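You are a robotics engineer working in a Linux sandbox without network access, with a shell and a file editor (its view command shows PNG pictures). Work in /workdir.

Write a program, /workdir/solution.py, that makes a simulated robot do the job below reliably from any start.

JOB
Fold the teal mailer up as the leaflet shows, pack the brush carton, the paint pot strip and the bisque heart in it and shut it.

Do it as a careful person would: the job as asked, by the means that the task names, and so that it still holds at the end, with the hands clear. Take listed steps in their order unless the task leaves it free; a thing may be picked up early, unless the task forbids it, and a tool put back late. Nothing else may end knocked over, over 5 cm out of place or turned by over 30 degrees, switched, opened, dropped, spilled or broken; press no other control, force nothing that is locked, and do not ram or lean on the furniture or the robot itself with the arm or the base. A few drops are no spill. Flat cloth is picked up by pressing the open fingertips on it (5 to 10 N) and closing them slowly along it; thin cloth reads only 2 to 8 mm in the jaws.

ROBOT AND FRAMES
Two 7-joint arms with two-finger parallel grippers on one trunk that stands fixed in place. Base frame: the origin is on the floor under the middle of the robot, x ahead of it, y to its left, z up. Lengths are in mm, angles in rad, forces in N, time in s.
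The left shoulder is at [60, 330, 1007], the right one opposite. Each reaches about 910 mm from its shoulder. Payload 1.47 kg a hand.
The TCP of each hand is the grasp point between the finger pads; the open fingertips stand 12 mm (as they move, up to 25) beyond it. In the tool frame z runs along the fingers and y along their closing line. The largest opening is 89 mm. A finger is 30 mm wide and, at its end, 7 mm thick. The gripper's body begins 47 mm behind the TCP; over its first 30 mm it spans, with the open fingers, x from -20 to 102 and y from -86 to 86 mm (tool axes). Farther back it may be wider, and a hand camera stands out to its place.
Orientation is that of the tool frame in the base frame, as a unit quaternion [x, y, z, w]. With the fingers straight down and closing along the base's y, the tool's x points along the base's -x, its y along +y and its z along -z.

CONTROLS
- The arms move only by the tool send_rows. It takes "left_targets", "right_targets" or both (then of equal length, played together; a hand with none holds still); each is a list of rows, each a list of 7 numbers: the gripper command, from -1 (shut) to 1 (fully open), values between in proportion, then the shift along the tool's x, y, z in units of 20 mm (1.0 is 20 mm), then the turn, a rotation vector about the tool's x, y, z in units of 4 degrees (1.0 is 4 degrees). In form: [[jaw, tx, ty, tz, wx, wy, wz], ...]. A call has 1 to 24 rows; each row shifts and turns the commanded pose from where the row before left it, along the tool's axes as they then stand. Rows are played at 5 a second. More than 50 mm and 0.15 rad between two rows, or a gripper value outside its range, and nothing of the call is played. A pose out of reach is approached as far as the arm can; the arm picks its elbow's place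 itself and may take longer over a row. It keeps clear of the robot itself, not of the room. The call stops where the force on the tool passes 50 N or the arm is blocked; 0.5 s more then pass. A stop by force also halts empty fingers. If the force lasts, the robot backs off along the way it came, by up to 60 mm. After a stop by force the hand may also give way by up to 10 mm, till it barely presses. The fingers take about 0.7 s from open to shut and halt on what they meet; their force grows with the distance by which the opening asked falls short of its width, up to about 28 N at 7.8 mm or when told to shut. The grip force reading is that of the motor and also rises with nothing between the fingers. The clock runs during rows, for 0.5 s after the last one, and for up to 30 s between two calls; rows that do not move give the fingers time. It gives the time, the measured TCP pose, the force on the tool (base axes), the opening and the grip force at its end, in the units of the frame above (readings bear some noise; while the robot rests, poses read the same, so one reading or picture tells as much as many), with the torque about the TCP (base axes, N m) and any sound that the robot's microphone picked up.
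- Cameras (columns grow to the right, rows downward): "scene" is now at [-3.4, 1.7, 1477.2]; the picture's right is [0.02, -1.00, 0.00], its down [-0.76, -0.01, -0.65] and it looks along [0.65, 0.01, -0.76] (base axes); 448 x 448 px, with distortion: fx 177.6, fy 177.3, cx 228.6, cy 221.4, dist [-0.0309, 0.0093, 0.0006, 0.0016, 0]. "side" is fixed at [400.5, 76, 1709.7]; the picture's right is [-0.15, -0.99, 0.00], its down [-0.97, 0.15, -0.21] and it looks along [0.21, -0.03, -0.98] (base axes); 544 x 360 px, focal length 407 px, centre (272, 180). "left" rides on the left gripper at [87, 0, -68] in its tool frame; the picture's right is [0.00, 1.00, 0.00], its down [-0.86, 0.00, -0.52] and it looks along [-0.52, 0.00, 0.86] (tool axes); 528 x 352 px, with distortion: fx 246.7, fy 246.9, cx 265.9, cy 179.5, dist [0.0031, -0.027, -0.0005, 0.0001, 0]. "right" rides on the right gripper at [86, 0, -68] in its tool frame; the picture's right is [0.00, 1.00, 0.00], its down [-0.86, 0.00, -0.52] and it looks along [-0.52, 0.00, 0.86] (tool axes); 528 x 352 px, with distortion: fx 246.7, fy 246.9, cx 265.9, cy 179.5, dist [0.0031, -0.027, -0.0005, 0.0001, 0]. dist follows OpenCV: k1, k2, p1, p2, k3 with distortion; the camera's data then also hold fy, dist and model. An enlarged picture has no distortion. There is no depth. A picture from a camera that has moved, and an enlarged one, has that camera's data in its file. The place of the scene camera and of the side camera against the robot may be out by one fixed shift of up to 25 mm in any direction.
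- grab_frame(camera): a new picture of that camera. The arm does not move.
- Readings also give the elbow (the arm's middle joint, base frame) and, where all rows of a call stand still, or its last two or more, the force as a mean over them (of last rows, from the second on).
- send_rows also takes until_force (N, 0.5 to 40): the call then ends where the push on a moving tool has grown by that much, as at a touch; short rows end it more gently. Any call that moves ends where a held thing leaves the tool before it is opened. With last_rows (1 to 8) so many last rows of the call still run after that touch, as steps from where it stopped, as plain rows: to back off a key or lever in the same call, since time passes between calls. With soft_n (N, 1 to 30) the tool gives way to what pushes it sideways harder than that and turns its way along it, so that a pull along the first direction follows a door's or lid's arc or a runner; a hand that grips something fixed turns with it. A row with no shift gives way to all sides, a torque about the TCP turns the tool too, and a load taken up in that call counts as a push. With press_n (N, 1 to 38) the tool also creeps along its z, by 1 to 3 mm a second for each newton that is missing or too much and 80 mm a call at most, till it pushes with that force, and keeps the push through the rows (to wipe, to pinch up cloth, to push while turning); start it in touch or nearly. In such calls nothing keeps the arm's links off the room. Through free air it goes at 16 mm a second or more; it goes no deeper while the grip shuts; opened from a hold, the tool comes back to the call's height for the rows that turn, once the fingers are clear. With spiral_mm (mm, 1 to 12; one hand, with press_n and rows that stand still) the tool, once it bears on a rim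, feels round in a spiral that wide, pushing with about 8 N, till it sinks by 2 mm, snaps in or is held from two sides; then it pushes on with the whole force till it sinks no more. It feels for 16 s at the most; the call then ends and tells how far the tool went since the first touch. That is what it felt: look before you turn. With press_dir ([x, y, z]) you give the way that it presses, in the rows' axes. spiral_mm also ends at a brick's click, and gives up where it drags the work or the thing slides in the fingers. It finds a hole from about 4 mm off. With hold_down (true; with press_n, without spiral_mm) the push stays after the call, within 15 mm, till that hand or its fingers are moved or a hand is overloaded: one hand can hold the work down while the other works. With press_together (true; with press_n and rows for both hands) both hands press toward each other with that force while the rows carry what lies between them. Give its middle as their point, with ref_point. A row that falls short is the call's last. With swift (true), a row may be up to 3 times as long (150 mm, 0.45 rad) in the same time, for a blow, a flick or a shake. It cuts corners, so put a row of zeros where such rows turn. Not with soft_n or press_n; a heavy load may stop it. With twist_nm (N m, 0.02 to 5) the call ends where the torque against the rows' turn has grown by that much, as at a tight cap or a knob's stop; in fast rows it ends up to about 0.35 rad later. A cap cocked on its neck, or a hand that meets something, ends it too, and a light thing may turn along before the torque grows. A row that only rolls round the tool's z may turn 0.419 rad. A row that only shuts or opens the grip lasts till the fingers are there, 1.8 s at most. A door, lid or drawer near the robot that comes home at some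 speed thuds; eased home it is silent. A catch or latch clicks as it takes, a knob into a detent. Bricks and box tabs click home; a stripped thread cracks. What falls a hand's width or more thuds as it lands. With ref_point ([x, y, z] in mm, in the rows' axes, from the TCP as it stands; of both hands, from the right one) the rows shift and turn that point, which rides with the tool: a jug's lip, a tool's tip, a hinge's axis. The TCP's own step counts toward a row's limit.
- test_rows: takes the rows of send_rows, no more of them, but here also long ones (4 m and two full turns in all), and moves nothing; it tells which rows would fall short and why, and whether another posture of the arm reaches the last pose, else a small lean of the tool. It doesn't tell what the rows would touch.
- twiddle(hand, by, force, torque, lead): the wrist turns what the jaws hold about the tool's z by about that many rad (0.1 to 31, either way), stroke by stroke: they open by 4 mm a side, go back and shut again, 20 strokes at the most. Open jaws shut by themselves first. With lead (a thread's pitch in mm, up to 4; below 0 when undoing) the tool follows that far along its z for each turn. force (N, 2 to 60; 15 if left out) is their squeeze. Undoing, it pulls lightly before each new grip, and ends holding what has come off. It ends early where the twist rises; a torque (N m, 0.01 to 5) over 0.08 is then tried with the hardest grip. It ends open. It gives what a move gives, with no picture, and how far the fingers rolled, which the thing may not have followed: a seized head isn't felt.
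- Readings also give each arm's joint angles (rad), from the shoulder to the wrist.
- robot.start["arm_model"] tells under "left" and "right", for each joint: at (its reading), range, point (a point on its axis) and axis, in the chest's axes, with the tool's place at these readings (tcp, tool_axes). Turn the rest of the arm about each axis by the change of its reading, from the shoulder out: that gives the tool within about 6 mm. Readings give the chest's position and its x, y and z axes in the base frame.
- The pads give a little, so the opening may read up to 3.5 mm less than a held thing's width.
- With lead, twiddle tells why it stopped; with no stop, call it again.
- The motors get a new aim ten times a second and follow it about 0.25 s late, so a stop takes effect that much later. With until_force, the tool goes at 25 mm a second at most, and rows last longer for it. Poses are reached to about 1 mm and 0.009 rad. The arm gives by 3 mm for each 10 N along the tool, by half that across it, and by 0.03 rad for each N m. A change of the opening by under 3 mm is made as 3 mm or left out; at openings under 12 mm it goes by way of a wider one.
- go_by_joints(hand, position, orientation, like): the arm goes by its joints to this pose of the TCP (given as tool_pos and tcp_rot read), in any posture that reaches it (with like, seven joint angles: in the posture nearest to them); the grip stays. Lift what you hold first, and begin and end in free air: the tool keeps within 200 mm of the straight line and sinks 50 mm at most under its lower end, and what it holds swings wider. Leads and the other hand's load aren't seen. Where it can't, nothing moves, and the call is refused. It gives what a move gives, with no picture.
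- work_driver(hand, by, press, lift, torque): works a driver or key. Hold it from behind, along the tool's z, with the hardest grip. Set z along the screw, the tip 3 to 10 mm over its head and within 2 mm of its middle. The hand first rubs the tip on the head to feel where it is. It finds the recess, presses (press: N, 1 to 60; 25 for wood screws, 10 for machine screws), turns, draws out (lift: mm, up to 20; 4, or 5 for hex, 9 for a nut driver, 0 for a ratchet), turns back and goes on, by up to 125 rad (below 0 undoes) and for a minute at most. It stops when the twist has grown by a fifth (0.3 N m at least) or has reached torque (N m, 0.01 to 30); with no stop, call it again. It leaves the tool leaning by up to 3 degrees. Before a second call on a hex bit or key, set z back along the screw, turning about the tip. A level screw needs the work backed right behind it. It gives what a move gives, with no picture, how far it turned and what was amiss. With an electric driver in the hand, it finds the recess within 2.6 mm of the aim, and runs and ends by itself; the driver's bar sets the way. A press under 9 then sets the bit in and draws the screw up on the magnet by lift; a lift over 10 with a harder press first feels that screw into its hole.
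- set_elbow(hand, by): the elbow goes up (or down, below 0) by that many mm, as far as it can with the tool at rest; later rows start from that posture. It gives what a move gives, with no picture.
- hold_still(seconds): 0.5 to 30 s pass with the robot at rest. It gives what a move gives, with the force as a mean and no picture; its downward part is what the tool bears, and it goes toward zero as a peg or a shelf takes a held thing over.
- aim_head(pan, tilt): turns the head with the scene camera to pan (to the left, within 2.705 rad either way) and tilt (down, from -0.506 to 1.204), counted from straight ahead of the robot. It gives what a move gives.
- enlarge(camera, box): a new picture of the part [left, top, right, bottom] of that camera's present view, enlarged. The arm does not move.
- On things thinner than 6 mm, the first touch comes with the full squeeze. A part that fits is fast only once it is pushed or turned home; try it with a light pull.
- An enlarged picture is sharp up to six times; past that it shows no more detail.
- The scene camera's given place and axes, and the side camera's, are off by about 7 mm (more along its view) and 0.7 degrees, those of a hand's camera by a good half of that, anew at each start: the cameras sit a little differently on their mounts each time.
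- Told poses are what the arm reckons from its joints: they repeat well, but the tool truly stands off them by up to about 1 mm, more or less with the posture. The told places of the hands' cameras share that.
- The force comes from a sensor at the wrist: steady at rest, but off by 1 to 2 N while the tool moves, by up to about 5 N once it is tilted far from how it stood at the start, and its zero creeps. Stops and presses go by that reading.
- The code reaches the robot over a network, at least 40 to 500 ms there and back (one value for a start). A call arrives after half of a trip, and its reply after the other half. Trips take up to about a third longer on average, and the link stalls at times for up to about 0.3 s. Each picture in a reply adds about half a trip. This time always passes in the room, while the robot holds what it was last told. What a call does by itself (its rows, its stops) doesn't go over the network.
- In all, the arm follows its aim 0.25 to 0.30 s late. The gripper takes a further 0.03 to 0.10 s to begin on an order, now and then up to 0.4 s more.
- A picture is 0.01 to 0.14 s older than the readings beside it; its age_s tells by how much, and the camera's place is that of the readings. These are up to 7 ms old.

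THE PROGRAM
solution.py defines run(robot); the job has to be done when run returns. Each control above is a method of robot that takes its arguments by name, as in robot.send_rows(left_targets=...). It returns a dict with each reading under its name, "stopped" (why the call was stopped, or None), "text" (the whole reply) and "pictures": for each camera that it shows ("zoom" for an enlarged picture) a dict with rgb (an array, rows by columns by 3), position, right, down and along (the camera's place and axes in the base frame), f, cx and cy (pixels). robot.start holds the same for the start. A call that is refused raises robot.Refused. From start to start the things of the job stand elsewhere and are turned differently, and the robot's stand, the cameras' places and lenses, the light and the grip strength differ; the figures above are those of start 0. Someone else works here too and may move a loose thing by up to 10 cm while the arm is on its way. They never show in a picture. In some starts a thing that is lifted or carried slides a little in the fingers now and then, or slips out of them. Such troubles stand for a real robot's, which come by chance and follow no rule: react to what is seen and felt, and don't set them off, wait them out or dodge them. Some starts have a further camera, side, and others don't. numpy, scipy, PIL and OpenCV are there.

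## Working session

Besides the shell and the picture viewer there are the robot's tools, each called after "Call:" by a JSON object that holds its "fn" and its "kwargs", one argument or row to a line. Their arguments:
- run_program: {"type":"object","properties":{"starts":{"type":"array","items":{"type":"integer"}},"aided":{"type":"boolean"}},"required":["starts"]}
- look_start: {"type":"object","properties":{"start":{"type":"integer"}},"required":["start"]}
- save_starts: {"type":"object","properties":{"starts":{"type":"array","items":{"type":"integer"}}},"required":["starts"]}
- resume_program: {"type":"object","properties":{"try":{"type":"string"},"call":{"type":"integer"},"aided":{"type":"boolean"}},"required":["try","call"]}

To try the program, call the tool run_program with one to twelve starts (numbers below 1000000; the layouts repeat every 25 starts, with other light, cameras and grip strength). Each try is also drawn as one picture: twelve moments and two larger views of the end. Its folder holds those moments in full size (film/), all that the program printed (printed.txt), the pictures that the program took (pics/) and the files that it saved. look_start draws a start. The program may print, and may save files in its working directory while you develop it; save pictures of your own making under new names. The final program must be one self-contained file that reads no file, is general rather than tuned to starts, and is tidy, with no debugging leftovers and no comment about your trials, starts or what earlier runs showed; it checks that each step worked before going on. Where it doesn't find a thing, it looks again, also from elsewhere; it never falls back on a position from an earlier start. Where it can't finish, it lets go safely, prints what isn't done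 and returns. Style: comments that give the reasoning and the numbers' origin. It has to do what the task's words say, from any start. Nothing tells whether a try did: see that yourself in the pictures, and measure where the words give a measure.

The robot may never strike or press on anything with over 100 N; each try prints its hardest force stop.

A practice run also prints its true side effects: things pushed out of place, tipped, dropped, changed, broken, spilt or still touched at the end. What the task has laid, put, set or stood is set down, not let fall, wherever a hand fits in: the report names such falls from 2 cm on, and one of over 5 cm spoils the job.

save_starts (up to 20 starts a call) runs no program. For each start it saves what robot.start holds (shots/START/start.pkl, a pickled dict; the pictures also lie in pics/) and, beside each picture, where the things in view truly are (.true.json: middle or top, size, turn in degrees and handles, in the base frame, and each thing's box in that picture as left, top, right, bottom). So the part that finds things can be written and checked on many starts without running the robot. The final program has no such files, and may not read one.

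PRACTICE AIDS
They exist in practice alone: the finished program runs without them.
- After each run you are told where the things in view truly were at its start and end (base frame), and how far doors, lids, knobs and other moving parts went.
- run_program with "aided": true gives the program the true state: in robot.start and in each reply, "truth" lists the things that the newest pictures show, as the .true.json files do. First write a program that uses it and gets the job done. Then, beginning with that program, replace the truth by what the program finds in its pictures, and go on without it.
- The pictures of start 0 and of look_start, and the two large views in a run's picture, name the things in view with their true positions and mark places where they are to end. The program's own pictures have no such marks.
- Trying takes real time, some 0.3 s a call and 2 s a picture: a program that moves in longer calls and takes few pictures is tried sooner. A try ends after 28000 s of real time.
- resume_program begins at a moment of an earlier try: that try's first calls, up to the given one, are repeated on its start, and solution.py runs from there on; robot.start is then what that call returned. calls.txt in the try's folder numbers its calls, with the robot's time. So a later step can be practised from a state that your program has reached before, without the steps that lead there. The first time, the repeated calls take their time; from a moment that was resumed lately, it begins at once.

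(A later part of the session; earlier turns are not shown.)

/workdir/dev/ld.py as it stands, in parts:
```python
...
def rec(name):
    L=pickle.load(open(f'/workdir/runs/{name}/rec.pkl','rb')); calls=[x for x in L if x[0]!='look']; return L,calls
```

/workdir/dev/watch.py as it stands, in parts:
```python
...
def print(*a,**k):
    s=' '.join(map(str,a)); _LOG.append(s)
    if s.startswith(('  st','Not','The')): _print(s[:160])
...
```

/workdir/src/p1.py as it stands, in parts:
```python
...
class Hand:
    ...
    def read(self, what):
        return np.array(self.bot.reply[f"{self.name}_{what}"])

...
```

```bash
cd /workdir && cat src/p3.py src/p4.py; cat dev/watch.py dev/ld.py; ls runs/051_start2 runs/051_start2/film
```

```text
class Eyes:
    """The cameras, with what has been learnt of how each sits on its mount."""

    def __init__(self, bot):
        self.bot = bot
        self.mounts = {camera: np.zeros(6) for camera in ("scene", "left", "right")}
        self.overview = None  # the scene camera's whole picture, since the head last moved

    def view(self, camera, picture):
        return View(picture, self.mounts[camera], np.vstack([hand.balls() for hand in self.bot.hands]))

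    def grab(self, camera):
        return self.view(camera, self.bot.call("grab_frame", camera=camera)["pictures"][camera])

    def aim_head(self, point):
        x, y, z = point - np.array(self.bot.robot.start["pictures"]["scene"]["position"])
        self.bot.call("aim_head", pan=float(np.arctan2(y, x)), tilt=float(np.arctan2(-z, np.hypot(x, y))))
        self.overview = self.grab("scene")

    def zoom(self, point, radius):
        """The scene camera's enlarged picture of what lies within the radius of a point."""
        middle = self.overview.project(point)
        half = radius * self.overview.focal / ((point - self.overview.eye) @ self.overview.axes[:, 2])
        box = np.clip([middle - half, middle + half], 0, self.overview.size).ravel()
        return self.view("scene", self.bot.call("enlarge", camera="scene", box=box.astype(int).tolist())["pictures"]["zoom"])


# ------------------------------------------------------------------- the survey

USUAL_TABLE = 750  # only a first guess at the table's height; it is measured by touch
LOOK_HEIGHT = 275  # fingertips above the table; a hand camera then sees the whole blank
# Spreads of the camera mounts (mm, degrees), from the robot's description.
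HAND_MOUNT, HEAD_MOUNT = (4, 0.4), (15, 0.7)


def locate_blank(bot, eyes, views):
    """The blank to within a centimetre: from the given views, else with the hands drawn aside."""
    for y in (0, 300, -300, None):
        frame = views and search_blank(views, USUAL_TABLE)
        if frame:
            box = flat_blank(frame)
            fit(box, views, dict(x=50, y=50, z=30, yaw=15), grains=(8, 3))
            return box
        if y is None:
            raise Failed("the mailer is nowhere to be seen")
        bot.frame = Frame(0, 0, USUAL_TABLE, 0)
        for hand in bot.hands:
            hand.fly(Pose(450, 330, LOOK_HEIGHT + 50, 200, 0, 0, OPEN))
        eyes.aim_head(np.array([600, y, USUAL_TABLE]))
        views = [eyes.overview, eyes.grab("left"), eyes.grab("right")]


def calibrate(bot, eyes, box):
    """Learn each camera's mount from the blank, which is a flat target of known size. The wrists
    roll between pictures, so a mount's error shows as a shift that turns with the hand.
    Height can't be told from the mounts' errors that way, so it is felt.
    Gives the wide views, or None if the views don't agree because the blank was moved."""
    middle = frame_of(box).to_base([60, 0, 0])
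    bot.frame = Frame(*middle, 0)
    eyes.aim_head(middle)
    wide = []
    for spin in (190, 270, 450):
        for hand in sorted(bot.hands, key=lambda hand: hand.pose.y):  # the one in the other's way first
            hand.fly(Pose(-60, 190, LOOK_HEIGHT, spin, 0, 0, OPEN))
        wide += [eyes.grab("left"), eyes.grab("right")]
    wide.append(eyes.zoom(middle, 430))
    close = [eyes.zoom(middle, 250)]

    bot.frame = frame_of(box)._replace(yaw=0)
    hand = bot.left if box["y"] > 0 else bot.right
    hand.go(Pose(0, 30, 90, w=0), Pose(z=25))
    if not hand.go(Pose(z=-15), step=3, until_force=2):
        raise Failed("the table is not at the height at which it was seen")
    box["z"] += hand.true_pose.z - CARD
    hand.go(Pose(z=110))
    close.append(eyes.grab(hand.name))
    hand.go(Pose(-60, 190, LOOK_HEIGHT))
    mounts = [(mount, *(HEAD_MOUNT if camera == "scene" else HAND_MOUNT)) for camera, mount in eyes.mounts.items()]
    fit(box, wide[:-1] + close, dict(x=50, y=50, yaw=15), mounts)
    return wide if max(misfit(box, views) for views in (wide[:2], wide[2:], close[1:])) < 1.2 else None


class Table:
    """The table's front and left edge, and the tall things on it (socket post, leaflet).
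    The robot stands square to it. Its top is brighter than they are, and than the floor."""

    X_RANGE, Y_RANGE, CELL = (340, 1000), (-600, 600), 4
    TALL = 200  # the height up to which the hands keep off what stands on it

    def __init__(self, views, box, places):
        self.z = box["z"]
        self.frame = Frame(0, 0, self.z, 0)
        self.points = grid(self.frame, self.X_RANGE, self.Y_RANGE, self.CELL)
        xs, ys = self.points[:, 0, 0], self.points[0, :, 1]
        known = self.grown(self.cover(box), 8)
        rim = self.grown(known, 40) & ~known
        for thing, place in places.items():
            known |= self.grown(self.hull([footprint(thing, place)]), 20)
        layers = []
        for rgb, seen in (view.sample(view.rgb, self.points) for view in views):
            if (seen & rim).sum() > 300:
                light = rgb.mean(-1)
                layers.append(np.ma.array(light / np.percentile(light[seen & rim], 70), mask=~seen | known))
        light = np.ma.median(np.ma.array(layers), axis=0)  # what only one view hides drops out
        self.front = self.rise(xs, np.ma.median(light[:, abs(ys - box["y"]) < 330], axis=1), xs < box["x"])
        near = (xs > self.front + 20) & (xs < self.front + 300)
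        self.left = self.rise(ys[::-1], np.ma.median(light[near], axis=0)[::-1], ys[::-1] > box["y"] + 150)
        top = (xs[:, None] > self.front + 4) & (ys < self.left - 4)
        # A tall thing is a wide patch, shadow and all; its foot is the darker part of that.
        shade = top & (light.filled(1) < 0.9)
        patches, count = ndimage.label(self.grown(~self.grown(~shade, 16), 16))
        feet = [self.points[(patches == number + 1) & (light.filled(1) < 0.72)] for number in range(count)]
        self.taken = self.hull([foot for foot in feet if len(foot) > 100])
        self.free = top & ~self.taken & (known | ~light.mask)
        beside = self.points[self.taken & (xs[:, None] < self.front + 200) & (ys < box["y"])]
        self.right = beside[:, 1].max(initial=ys[0])  # where the free room at the front edge ends
        outline = self.points[self.taken & self.grown(~self.taken, 4)]
        self.obstacles = np.vstack([outline + z * Z for z in range(0, self.TALL + 1, 20)])

    @staticmethod
    def rise(places, light, allowed):
        """Where the light rises most, over a stretch of three cells."""
        gain = ((light[3:] - light[:-3]) * allowed[3:]).filled(0)
        slope, first = np.diff(light.filled(0)).clip(1e-6), gain.argmax()
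        return np.average((places[1:] + places[:-1])[first:first + 3] / 2, weights=slope[first:first + 3])

    def cover(self, box):
        return outline_of(box, self.frame, self.X_RANGE, self.Y_RANGE, self.CELL) > 0

    def hull(self, clouds):
        """The cells within the convex hull of any of these sets of points."""
        mask = np.zeros(self.points.shape[:2], np.uint8)
        for cloud in clouds:
            cells = (cloud[:, :2] - self.points[0, 0, :2]) / self.CELL
            cv2.fillConvexPoly(mask, cv2.convexHull(np.int32(cells[:, ::-1].round())), 1)
        return mask > 0

    def grown(self, mask, mm):
        return ndimage.distance_transform_edt(~mask) * self.CELL <= mm

    def at(self, mask, points):
        """The mask's values under base-frame points."""
        cells = np.clip((points[..., :2] - self.points[0, 0, :2]) / self.CELL, 0, np.array(mask.shape) - 1)
        return mask[tuple(np.moveaxis(np.int32(cells.round()), -1, 0))]

    def blot(self, view):
        """Mask the tall things in a view, for the leaflet's drawings are as teal as the mailer."""
        rays = view.rays()
        hits = view.eye + rays * (view.eye[2] - self.z) / np.maximum(-rays[..., 2:], 0.01)
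        view.hide(self.at(self.taken, hits) | (hits[..., 0] > self.X_RANGE[1]))


# ----------------------------------------------------------- the things to pack

# loops: the outlines of the top, X along the thing's length. spots: (x, y, warmth) of places on
# the top; warmth is (red - blue) / (red + blue). All measured on close-up pictures.
# least: the score that a match needs; the plainer the thing, the better clutter can mimic it.
Thing = namedtuple("Thing", "name length width loops spots least")
THING_HEIGHT = 16

CARTON = Thing("brush carton", 85, 28, (((-42.5, -14), (42.5, -14), (42.5, 14), (-42.5, 14)),),
               ((-35, 0, 0.11), (0, 0, 0.1), (35, 0, 0.11)), 0.38)
STRIP = Thing("paint pot strip", 76, 24,
              tuple(tuple((x + 12 * c, 12 * s) for c, s in map(cos_sin, range(0, 360, 20))) for x in (-26, 0, 26)),
              ((-26, 0, 0.4), (0, 0, 0.4), (26, 0, -0.32)), 0.25)  # a red, a yellow and a blue lid
HEART_HALF = ((2.5, -20.5), (6, -14.5), (13, -8), (20, -1), (23.5, 4.5), (24.5, 10), (23, 15.5), (18, 20.5),
              (12, 22.5), (5, 21.5))
HEART = Thing("bisque heart", 49, 45, (((0, -22.5), *HEART_HALF, (0, 18), *((-x, y) for x, y in HEART_HALF[::-1])),),
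              ((-12, 9, 0.03), (12, 9, 0.03), (0, -5, 0.03)), 0.47)
THINGS = (CARTON, STRIP, HEART)


def rim_of(thing):
    """Points all round a thing's top, 4 mm apart, and the outline's bearing at each."""
    points, bearings = [], []
    for loop in thing.loops:
        corners = np.array([*loop, loop[0]]) @ (1, 1j)
        along = np.r_[0, np.cumsum(abs(np.diff(corners)))]
        behind, here, ahead = (np.interp(np.arange(2, along[-1], 4) + d, along, corners) for d in (-1, 0, 1))
        points += zip(here.real, here.imag)
        bearings += list(np.angle(ahead - behind, deg=True))
    return np.array(points), np.array(bearings)


def footprint(thing, place):
    return place.to_base(at_height(rim_of(thing)[0], 0))


def match_thing(thing, views, middle, radius, cell, yaws):
    """The best place for a thing within a radius of a point, as (score, frame). The views are
    laid into the plane of its top, where only its top's outline is the same in all of them.
    The heart has the table's colour, so it is edges that are scored, less any wrong colour."""
    pad, count = int(46 / cell), int(radius / cell)  # no thing reaches 46 mm from its middle
    span = (-(pad + count) * cell, (pad + count) * cell)
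    points = grid(Frame(*middle[:2], middle[2] + THING_HEIGHT, 0), span, span, cell)
    edges, warmth, weight = (np.zeros(points.shape[:2], kind) for kind in (np.complex64, np.float32, np.float32))
    for view in views:
        pixel = np.linalg.norm(view.eye - middle) / view.focal[0]
        rgb, seen = view.sample(cv2.GaussianBlur(view.rgb, (0, 0), 0.4 * cell / pixel), points)
        seen = ndimage.binary_erosion(seen, iterations=2)
        blur = max(0.6, 0.6 / cell)
        logs = np.log(cv2.GaussianBlur(rgb, (0, 0), blur) + 0.05)
        slopes = (cv2.Sobel(logs, -1, 0, 1) + 1j * cv2.Sobel(logs, -1, 1, 0)) * blur / 8
        strength = np.linalg.norm(slopes, axis=-1)
        crest = strength / (cv2.dilate(strength, np.ones((3, 3))) + 1e-6)
        # Squaring doubles an edge's angle: dark-to-light equals light-to-dark, and clutter cancels.
        # Beyond a step of a few per cent its strength hardly counts.
        edges -= seen * crest * (slopes ** 2).sum(-1) / (strength ** 2 + 0.02 ** 2)
        red, _, blue = cv2.split(cv2.blur(rgb, (int(10 / cell),) * 2))
        warmth += seen * (red - blue) / (red + blue + 0.01)
        weight += seen
    edges, warmth = edges / (weight + 0.1), warmth / (weight + 0.1)
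    rim, bearings = rim_of(thing)
    sides = [np.flatnonzero(np.round(bearings / 90) % 4 == side) for side in range(4)]

    def moved(image, point):
        i, j = np.int32(np.round(point / cell)) + pad
        return image[i:i + 2 * count + 1, j:j + 2 * count + 1]

    best = (-np.inf,)
    for yaw in yaws:
        turn = rotation(Z, yaw)[:2, :2]
        backwards = np.complex64(np.exp(-2j * np.radians(bearings + yaw)))
        shares = [sum(moved(edges, turn @ rim[i]) * backwards[i] for i in side).real / len(side) for side in sides]
        score = np.prod(np.maximum(shares, 0), axis=0) ** 0.25  # asks for all four sides; a long edge gives two
        score -= sum(abs(moved(warmth, turn @ spot[:2]) - spot[2]) for spot in thing.spots) / 2
        i, j = np.unravel_index(score.argmax(), score.shape)
        best = max(best, (score[i, j], Frame(*points[i + pad, j + pad, :2], middle[2], yaw)))
    return best


def find_thing(thing, views, middle, radius):
    """Where a thing lies within a radius of a point, on something as high as that point; or None."""
    _, place = match_thing(thing, views, middle, radius, 2, range(-180, 180, 6))
    score, place = match_thing(thing, views, place[:3], 6, 0.5, place.yaw + np.arange(-7, 8))
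    return place if score > thing.least else None


# ---- dev hook: print fit against truth
TRUTH={}
TN={'front':'front wall','back':'back wall','lid':'lid','flap':'tuck flap'}
for _s in('left','right'): TN.update({f'{_s} front ear':f'{_s} front ear',f'{_s} back ear':f'{_s} back ear',f'{_s} wall':f'{_s} outer wall',f'{_s} top':f'{_s} wall top',f'{_s} inner':f'{_s} inner wall',f'{_s} wing':f'{_s} lid wing'})
SH=lambda n:''.join(w[0] for w in n.split())+('g' if 'wing' in n else '') if ' ' in n else {'front':'F','back':'B','lid':'L','flap':'T'}[n]
def tell(job,misf=None):
    rec=job.bot.robot; T={}
    for k,a,r in rec.log[-4:]:
        if k in('grab_frame','enlarge'): T.update({t['name']:t for t in r.get('truth',[])})
    b=job.box; out=f"    [{rec.n} t={job.bot.reply['time']:.0f}] ({b['x']:.0f},{b['y']:.0f},{b['yaw']:.1f})"
    if 'teal mailer' in T:
        m=T['teal mailer']; e=frame_of(b).to_local([*m['centre'][:2],0]); out+=f" err({-e[0]:.1f},{-e[1]:.1f},{wrap(b['yaw']-m['yaw']-90):.1f})"
    for n in TN:
        t=T.get('teal mailer '+TN[n]); v=t and t.get('now')
        if abs(b[n])>7 or (v is not None and abs(v)>7): out+=f" {SH(n)}={b[n]:.0f}"+(f"/{v:.0f}" if v is not None else '')
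    print(out,'mf',misf,flush=True)
_MF=[]
_misfit=misfit
def misfit(box,views):
    v=_misfit(box,views); _MF.append(round(float(v),2)); return v
_look=Job.look
def look(job,expected=()):
    rec=job.bot.robot; rec.log.append(('look',dict(box=dict(job.box),expected=dict(expected),mounts={k:v.copy() for k,v in job.eyes.mounts.items()},table=job.table if not hasattr(rec,'tab') else None,who=__import__('sys')._getframe(1).f_code.co_name),{})); rec.tab=1
    if rec.log[-1][1]['table'] is not None: rec.log[-1][1]['table']=dict(vars(job.table),frame=tuple(job.table.frame))
    _MF.clear(); t=_tm.process_time(); _look(job,expected); tell(job,(_MF,round(_tm.process_time()-t,1)))
Job.look=look
_survey=Job.survey
def survey(job):
    _survey(job); tell(job,_MF); t=job.table; print('    table',round(t.z,1),round(t.front),round(t.left),round(t.right),{k.name[:5]:np.round([v.x,v.y,v.yaw]).tolist() for k,v in job.places.items()})
Job.survey=survey
_fetch=fetch
def fetch(job,thing,plan):
    print(f'    [{job.bot.robot.n}] fetch',thing.name,plan.hand.name,plan.grip,plan.action.__name__,np.round(plan.goal).tolist(),'z',round(plan.way[0].z)); return _fetch(job,thing,plan)
_play=Bot.play
def play(bot,hands,legs,step,turn,options):
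    stop,left=_play(bot,hands,legs,step,turn,options)
    if stop and 'as was asked' not in stop: print(f'    [{bot.robot.n}] STOP',stop[:200])
    return stop,left
Bot.play=play
_run=run; _print=print; _LOG=[]
def print(*a,**k):
    s=' '.join(map(str,a)); _LOG.append(s)
    if s.startswith(('  st','Not','The')): _print(s[:160])
def run(robot):
    robot=Rec(robot)
    try: _run(robot)
    finally: open('log.txt','w').write('\n'.join(_LOG)+'\n'); robot.save()
for p in '1234567': exec(compile(open(f'/workdir/src/p{p}.py').read(),f'p{p}','exec'))
import pickle,glob
np.set_printoptions(suppress=True,linewidth=200)
def rec(name):
    L=pickle.load(open(f'/workdir/runs/{name}/rec.pkl','rb')); calls=[x for x in L if x[0]!='look']; return L,calls
runs/051_start2:
calls.txt
film
film.png
log.txt
pics
printed.txt
rec.pkl
solution.py

runs/051_start2/film:
00_0s.png
01_30s.png
02_80s.png
03_120s.png
04_165s.png
05_234s.png
06_361s.png
07_499s.png
08_651s.png
09_763s.png
10_893s.png
11_1029s.png
```

```bash
cd /workdir && cat runs/051_start2/log.txt | cut -c1-260
```

```text
find the mailer and the things
    [21 t=35] (591,64,15.3) err(-1.0,0.5,0.3) mf [0.24, 0.29, 0.07]
    table 749.5 480 418 -280 {'brush': [790.0, -255.0, 19.0], 'paint': [739.0, 356.0, 46.0], 'bisqu': [548.0, -151.0, 60.0]}
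make room for the work
    [21] fetch paint pot strip left Grip(turn=270, lean=-12) move_on_table [796.0, 336.0, 750.0, 90.0] z 33
    [39] fetch bisque heart right Grip(turn=0, lean=0) move_on_table [532.0, -168.0, 750.0, 90.0] z 30
lift the back wall
    [63 t=132] (591,64,15.4) err(-0.8,-0.2,0.4) mf ([0.19], 1.6)
    [68] STOP stopped in row 3 (right hand): the held thing left the tool; the commanded pose is now the measured one
    [72 t=150] (557,117,4.8) err(-0.7,-0.9,-0.2) mf ([0.27], 2.1)
    [81 t=161] (558,117,4.8) err(-0.4,-1.4,-0.2) mf ([0.42], 2.1)
    [91 t=175] (541,129,0.0) err(0.0,-1.6,0.0) mf ([0.44], 1.5)
    [115 t=226] (529,131,0.7) err(-0.1,-0.6,0.7) B=69/68 mf ([1.44], 2.0)
fold the back wall up
    [126 t=254] (526,131,0.3) err(-0.8,-0.1,0.3) B=83 lbe=-9/-11 mf ([0.21], 2.3)
lift the front wall
    [144 t=288] (529,130,1.7) err(-0.3,-0.6,0.7) F=48/48 B=83/84 lbe=-10/-11 mf ([0.48], 1.6)
fold the front wall up
    [161 t=319] (532,129,2.9) err(-0.5,-1.3,-0.1) F=81/80 B=84 lbe=-12/-11 rbe=-11 mf ([0.17], 1.7)
fold the left front ear in
    [176 t=345] (588,135,20.5) err(0.1,0.2,0.5) F=90/89 B=82/81 lbe=-11 rbe=-11/-11 mf ([0.26], 1.7)
    [189 t=364] (589,134,20.5) err(-0.1,-1.8,0.5) F=90/89 B=80/80 lfe=99/94 lbe=-12/-11 rbe=-9/-11 mf ([0.25], 1.8)
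fold the left back ear in
    [203 t=385] (589,132,20.4) err(-0.1,-3.5,0.4) F=91/90 B=83/83 lfe=99/94 lbe=94/94 rbe=-9/-11 mf ([0.68], 1.8)
fold the right front ear in
    [216 t=404] (588,135,20.5) err(-1.0,-1.1,0.5) F=81 B=82 lfe=99/94 lbe=94/94 rbe=-12 mf ([0.31], 2.2)
    [229 t=428] (589,180,-25.4) err(-0.1,-1.7,0.6) F=90/90 B=80/78 lfe=99/94 lbe=94/94 rbe=-12/-11 mf ([0.29], 1.5)
    [243 t=448] (590,181,-25.2) err(0.8,-2.2,0.8) F=90/90 B=79/78 lfe=99/94 lbe=94/94 rfe=102/95 rbe=-11/-11 mf ([0.34], 1.5)
fold the right back ear in
    [257 t=472] (589,181,-25.3) err(0.1,-1.3,0.7) F=90/90 B=85/83 lfe=99/94 lbe=94/94 rfe=102/95 rbe=102/96 mf ([0.45], 1.6)
roll the right wall over
    [294 t=531] (589,181,-25.5) err(-0.2,-1.1,0.5) F=91/90 B=89/88 lfe=99/94 lbe=94/94 rfe=90/90 rbe=90 rw=92 rt=90 ri=90/92 mf ([0.58], 1.3)
roll the left wall over
    [302 t=543] (590,181,-25.6) err(0.1,-1.1,0.4) F=90 B=89 lfe=99/94 lbe=94 rfe=90/90 rbe=90/90 rw=92/90 rt=90/87 ri=90/92 mf ([0.32], 1.1)
    [316 t=566] (588,135,20.3) err(-0.5,-0.5,0.3) F=90/90 B=88/89 lfe=99/94 lbe=94 rfe=90/90 rbe=90/90 rw=92/90 rt=90/87 ri=90/92 mf ([0.34], 1.0)
    [332] STOP stopped in row 3 (left hand): the held thing left the tool; the commanded pose is now the measured one
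    [352 t=622] (589,135,20.5) err(-0.1,-0.7,0.5) F=90/90 B=88/89 lfe=90/89 lbe=90 lw=90 lt=90 li=90 rfe=90/89 rbe=90/89 rw=92/90 rt=90/87 ri=90/92 mf ([0.29], 1.5)
pack the brush carton
    [358 t=630] (590,160,-0.0) err(0.0,-1.3,1.0) F=90/90 B=88/89 lfe=90/89 lbe=90 lw=90 lt=90 li=90/89 rfe=90/89 rbe=90/89 rw=92/90 rt=90/87 ri=90/92 mf ([0.51], 0.3)
    [371 t=647] (591,159,-0.2) err(0.5,-1.5,0.8) F=90 B=89 lfe=90/89 lbe=90 lw=90/90 lt=90/90 li=90/89 rfe=90/89 rbe=90 rw=92/90 rt=90/87 ri=90/92 mf ([0.54], 0.7)
    [371] fetch brush carton right Grip(turn=0, lean=-24) move_on_table [556.0, -24.0, 750.0, 0.0] z 36
    [395 t=686] (590,159,-0.2) err(0.4,-1.7,0.8) F=90 B=89 lfe=90/89 lbe=90 lw=90/90 lt=90/90 li=90/89 rfe=90/89 rbe=90 rw=92/90 rt=90/87 ri=90/92 mf ([0.49], 0.8)
    [398 t=686] (591,159,-0.2) err(0.5,-1.6,0.8) F=90 B=90 lfe=90/89 lbe=90 lw=90/90 lt=90/90 li=90/89 rfe=90/89 rbe=90 rw=92/90 rt=90/87 ri=90/92 mf ([0.5], 0.8)
    [398] fetch brush carton left Grip(turn=270, lean=12) put_in_box [565.0, -1.0, 750.0, -90.0] z 33
    [411 t=713] (590,160,-0.4) err(0.4,-1.2,0.6) F=90/90 B=90/89 lfe=90 lbe=90 lw=90 lt=90 li=90 rfe=90/89 rbe=90/89 rw=92/90 rt=90/87 ri=90/92 mf ([0.28], 0.4)
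pack the paint pot strip
    [425 t=738] (591,159,-0.1) err(1.0,-0.9,0.9) F=91 B=90 lfe=90/89 lbe=90 lw=90/90 lt=90/90 li=90/89 rfe=90/89 rbe=90 rw=92/90 rt=90/87 ri=90/92 mf ([0.79], 0.9)
    [425] fetch paint pot strip left Grip(turn=90, lean=12) put_in_box [566.0, 319.0, 750.0, 90.0] z 33
    [437 t=758] (590,159,-0.1) err(0.5,-0.8,0.9) F=91/90 B=90/89 lfe=90/89 lbe=90/89 lw=90/90 lt=90/90 li=90/89 rfe=90 rbe=90 rw=92 rt=90 ri=90 mf ([0.73], 0.6)
pack the bisque heart
    [451 t=782] (594,159,0.5) err(1.0,-1.2,0.5) F=91 B=90 lfe=90/89 lbe=90 lw=90/90 lt=90/90 li=90/89 rfe=90/89 rbe=90 rw=92/90 rt=90/87 ri=90/92 mf ([0.84], 0.9)
    [451] fetch bisque heart right Grip(turn=0, lean=12) put_in_box [570.0, -1.0, 750.0, 181.0] z 33
    [464 t=807] (594,159,0.7) err(0.7,-1.4,0.7) F=91/90 B=90/89 lfe=90 lbe=90 lw=90 lt=90 li=90/89 rfe=90/89 rbe=90/89 rw=92/90 rt=90/87 ri=90/92 mf ([0.87], 0.8)
fold the lid's flaps
    [478 t=832] (594,159,0.6) err(1.1,-1.3,0.6) F=90 B=90 lfe=90/89 lbe=90 lw=90/90 lt=90/90 li=90/89 rfe=90/89 rbe=90 rw=92/90 rt=90/87 ri=90/92 mf ([0.93], 1.0)
    [517 t=897] (524,178,2.3) err(0.3,-1.5,0.3) F=91 B=90 lfe=90 lbe=90/89 lw=90 lt=90/90 li=90 rfe=90/89 rbe=90/89 rw=92/90 rt=90/87 ri=90/92 rwg=14/11 mf ([1.57], 2.8)
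    [527 t=914] (525,179,2.3) err(1.3,-1.5,0.3) F=91 B=91 lfe=90/89 lbe=90 lw=90/90 lt=90/90 li=90/89 rfe=90/89 rbe=90 rw=92/90 rt=90/87 ri=90/92 rwg=13/11 mf ([1.0], 1.4)
    [530 t=914] (526,179,2.3) err(1.5,-1.3,0.3) F=91 B=91 lfe=90/89 lbe=90 lw=90/90 lt=90/90 li=90/89 rfe=90/89 rbe=90 rw=92/90 rt=90/87 ri=90/92 rwg=13/11 mf ([0.98], 0.7)
    [545] STOP stopped in row 4 (right hand): the held thing left the tool; the commanded pose is now the measured one
    [570 t=980] (550,126,60.7) err(0.0,-0.5,-0.3) F=92/90 B=91 lfe=90 lbe=90 lw=90 lt=90/90 li=90 rfe=90/89 rbe=90/89 rw=92/90 rt=90/87 ri=90/92 rwg=90/89 mf ([1.59], 2.9)
    [580 t=997] (550,126,61.0) err(-0.3,-0.4,0.0) F=92/90 B=92/90 lfe=90 lbe=90/89 lw=90/90 lt=90/90 li=90 lwg=-7/-5 rfe=90/89 rbe=90 rw=92 rt=90/87 ri=90 rwg=89/89 mf ([1.43], 1.6)
    [583 t=997] (550,126,61.1) err(-0.3,-0.3,0.1) F=92/90 B=92/90 lfe=90 lbe=90/89 lw=90/90 lt=90/90 li=90 lwg=-7/-5 rfe=90/89 rbe=90 rw=92 rt=90/87 ri=90 rwg=89/89 mf ([1.46], 0.8)
  starting over, as the left hand fell 80 mm short
    [592 t=1013] (550,126,61.0) err(-0.1,-0.3,0.0) F=91/90 B=91/90 lfe=90 lbe=90/89 lw=90/90 lt=90/90 li=90 rfe=90/89 rbe=90 rw=92 rt=90/87 ri=90 rwg=89/89 mf ([1.53], 1.6)
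    [595 t=1013] (550,126,61.1) err(-0.2,-0.3,0.1) F=91/90 B=91/90 lfe=90 lbe=90/89 lw=90/90 lt=90/90 li=90 rfe=90/89 rbe=90 rw=92 rt=90/87 ri=90 rwg=89/89 mf ([1.55], 0.9)
  starting over, as the left hand fell 81 mm short
Not done: fold the lid's flaps; shut the lid
```

```bash
cd /workdir && cat > /tmp/a.py <<'E'
exec(open('/workdir/dev/ld.py').read())
L,C=rec('051_start2')
for i in range(470,520):
    k,a,r=C[i]
    if 'left_tool_pos' in r:
        print(i,k,[n[0] for n in a if 'targets' in n],'t',r['time'],'L',np.round(r['left_tool_pos']),np.round(r['left_force']),r['left_grip_width'],'R',np.round(r['right_tool_pos']),np.round(r['right_force']),r['right_grip_width'],(r.get('stopped') or '')[:60])
    else: print(i,k,a)
E
python3 /tmp/a.py; ls runs/051_start2/pics | tail -40
```

```text
470 send_rows [] t 821.1 L [ 401.  438. 1023.] [-1. -0. -1.] 0.0 R [607. 138. 851.] [-0. -0.  0.] 88.5 
471 grab_frame {'camera': 'right'}
472 send_rows [] t 824.7 L [ 401.  438. 1023.] [-1. -0. -0.] 0.0 R [ 570.  -43. 1011.] [-1.  0. -0.] 88.5 
473 go_by_joints [] t 827.0 L [ 401.  438. 1023.] [-1. -0. -1.] 0.0 R [ 574.  -61. 1013.] [ 0. -1.  0.] 88.5 
474 go_by_joints [] t 829.9 L [ 574.  379. 1014.] [-0. -0. -0.] 0.0 R [ 574.  -61. 1014.] [ 0. -1.  0.] 88.5 
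475 send_rows [] t 831.5 L [ 574.  379. 1014.] [-0.  0. -0.] 0.0 R [ 574.  -61. 1014.] [ 0. -1.  0.] 0.0 
476 enlarge {'camera': 'scene', 'box': [169, 171, 247, 248]}
477 grab_frame {'camera': 'left'}
478 grab_frame {'camera': 'right'}
479 send_rows [] t 836.1 L [640. 318. 880.] [-0. -0. -0.] 60.0 R [ 574.  -61. 1014.] [ 1. -1.  1.] 0.0 
480 send_rows [] t 837.5 L [641. 230. 854.] [-0.  1.  2.] 60.0 R [ 574.  -61. 1014.] [ 1. -1.  0.] 0.0 
481 send_rows [] t 839.9 L [642. 232. 854.] [-1. -0. -1.] 3.2 R [ 574.  -61. 1014.] [ 0. -1.  0.] 0.0 
482 send_rows [] t 841.4 L [642. 232. 855.] [-0. -0. -0.] 2.8 R [664. -50. 940.] [ 1. -1.  1.] 0.0 
483 send_rows [] t 842.4 L [642. 232. 855.] [-0. -0. -0.] 2.8 R [664. -50. 940.] [ 1. -1.  0.] 0.0 
484 send_rows [] t 844.2 L [642. 232. 855.] [-0. -0. -0.] 2.8 R [676.  36. 859.] [ 1. -1.  1.] 0.0 
485 send_rows [] t 846.2 L [641. 233. 854.] [-3.  1. -0.] 4.0 R [637.  38. 857.] [ 3. -2.  2.] 0.0 
486 send_rows [] t 847.7 L [642. 236. 854.] [-3.  5. -0.] 5.5 R [622.  50. 856.] [ 3. -6.  0.] 0.0 
487 send_rows [] t 849.5 L [643. 235. 855.] [-2.  4. -0.] 6.0 R [638.  53. 855.] [ 2. -5.  0.] 34.5 
488 send_rows [] t 850.8 L [642. 235. 855.] [-3.  4. -0.] 6.5 R [638.  68. 856.] [ 3. -5.  1.] 30.5 
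489 send_rows [] t 852.1 L [645. 242. 854.] [-1. 12.  1.] 6.5 R [644.  74. 856.] [  2. -13.   2.] 18.5 
490 send_rows [] t 853.6 L [646. 244. 854.] [-1. 14.  0.] 4.8 R [647.  76. 856.] [  0. -16.   4.] 0.0 
491 hold_still [] t 854.8 L [646. 244. 854.] [-1. 14.  1.] 4.8 R [648.  76. 856.] [  0. -16.   4.] 0.0 
492 send_rows [] t 856.1 L [645. 238. 854.] [1. 7. 1.] 50.0 R [642.  84. 856.] [-1. -7.  3.] 0.0 
493 send_rows [] t 857.9 L [644. 320. 878.] [-0. -0. -1.] 50.0 R [643.  86. 855.] [ 1. -2.  1.] 0.0 
494 send_rows [] t 860.2 L [673. 284. 859.] [-0. -0. -0.] 0.0 R [643.  87. 855.] [ 1. -1.  1.] 0.0 
495 send_rows [] t 862.1 L [632. 279. 854.] [ 0.  1. -0.] 0.0 R [643.  86. 855.] [ 1. -2.  1.] 0.0 
496 send_rows [] t 863.7 L [617. 264. 857.] [-0.  4. -0.] 0.0 R [644.  84. 855.] [ 1. -4.  1.] 0.0 
497 send_rows [] t 865.4 L [633. 262. 855.] [ 0.  0. -0.] 34.5 R [643.  86. 855.] [ 1. -2.  1.] 0.0 
498 send_rows [] t 866.8 L [634. 246. 856.] [-0.  0. -0.] 29.2 R [643.  86. 855.] [ 1. -1.  1.] 0.0 
499 send_rows [] t 868.1 L [638. 235. 855.] [-0.  0. -0.] 18.8 R [643.  86. 855.] [ 1. -1.  1.] 0.0 
500 send_rows [] t 869.5 L [641. 232. 854.] [-1. -0. -0.] 0.0 R [643.  86. 855.] [ 1. -1.  1.] 0.0 
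501 hold_still [] t 870.8 L [641. 232. 854.] [-0. -0. -0.] 0.0 R [643.  86. 855.] [ 1. -1.  1.] 0.0 
502 send_rows [] t 872.1 L [641. 229. 853.] [-0.  0. -0.] 60.0 R [643.  86. 855.] [ 1. -1.  1.] 0.0 
503 send_rows [] t 873.8 L [644. 318. 878.] [-0. -0. -0.] 60.0 R [643.  86. 855.] [ 1. -1.  1.] 0.0 
504 send_rows [] t 879.5 L [680. 234. 999.] [-1. -0. -0.] 0.0 R [643.  86. 855.] [ 1. -1.  0.] 0.0 
505 send_rows [] t 881.9 L [689. 177. 946.] [-1.  0. -0.] 0.0 R [643.  86. 855.] [ 0. -1.  0.] 0.0 
506 send_rows [] t 884.2 L [636. 176. 945.] [-1.  0. -0.] 0.0 R [643.  86. 855.] [ 0. -1.  1.] 0.0 
507 send_rows [] t 886.1 L [614. 175. 920.] [-1.  1.  5.] 0.0 R [643.  86. 855.] [ 1. -1.  0.] 0.0 
508 hold_still [] t 887.4 L [614. 175. 920.] [-1.  1.  5.] 0.0 R [643.  86. 855.] [ 1. -1.  0.] 0.0 
509 send_rows [] t 888.9 L [636. 175. 945.] [-0.  0. -0.] 0.0 R [643.  86. 855.] [ 1. -1.  0.] 0.0 
510 send_rows [] t 890.2 L [ 642.  176. 1000.] [-1.  0. -1.] 0.0 R [643.  86. 855.] [ 1. -1.  0.] 0.0 
511 send_rows [] t 891.9 L [ 613.  337. 1012.] [-1.  0. -1.] 0.0 R [643.  86. 855.] [ 1. -1.  0.] 0.0 
512 send_rows [] t 893.3 L [ 613.  337. 1011.] [-1. -0. -0.] 0.0 R [617.  89. 856.] [ 1. -1.  0.] 58.5 
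513 send_rows [] t 895.1 L [ 613.  337. 1011.] [-1. -0. -0.] 0.0 R [624.   4. 886.] [ 1. -1.  1.] 58.5 
514 send_rows [] t 896.6 L [ 613.  336. 1012.] [-0.  0. -0.] 0.0 R [587. -64. 929.] [ 1. -1.  1.] 0.0 
515 enlarge {'camera': 'scene', 'box': [171, 174, 245, 248]}
516 grab_frame {'camera': 'left'}
517 grab_frame {'camera': 'right'}
518 send_rows [] t 902.6 L [ 612.  368. 1096.] [-1. -0. -0.] 0.0 R [587. -64. 929.] [ 1. -1.  1.] 0.0 
519 send_rows [] t 903.5 L [ 612.  368. 1096.] [-0. -0. -0.] 0.0 R [587. -64. 929.] [ 1. -1.  1.] 0.0 
580_left.json
580_left.png
581_right.json
581_right.png
582_zoom.json
582_zoom.png
583_left.json
583_left.png
584_right.json
584_right.png
623_zoom.json
623_zoom.png
624_left.json
624_left.png
625_right.json
625_right.png
634_zoom.json
634_zoom.png
635_left.json
635_left.png
636_right.json
636_right.png
637_zoom.json
637_zoom.png
638_left.json
638_left.png
639_right.json
639_right.png
646_zoom.json
646_zoom.png
647_left.json
647_left.png
648_right.json
648_right.png
649_zoom.json
649_zoom.png
650_left.json
650_left.png
651_right.json
651_right.png
```

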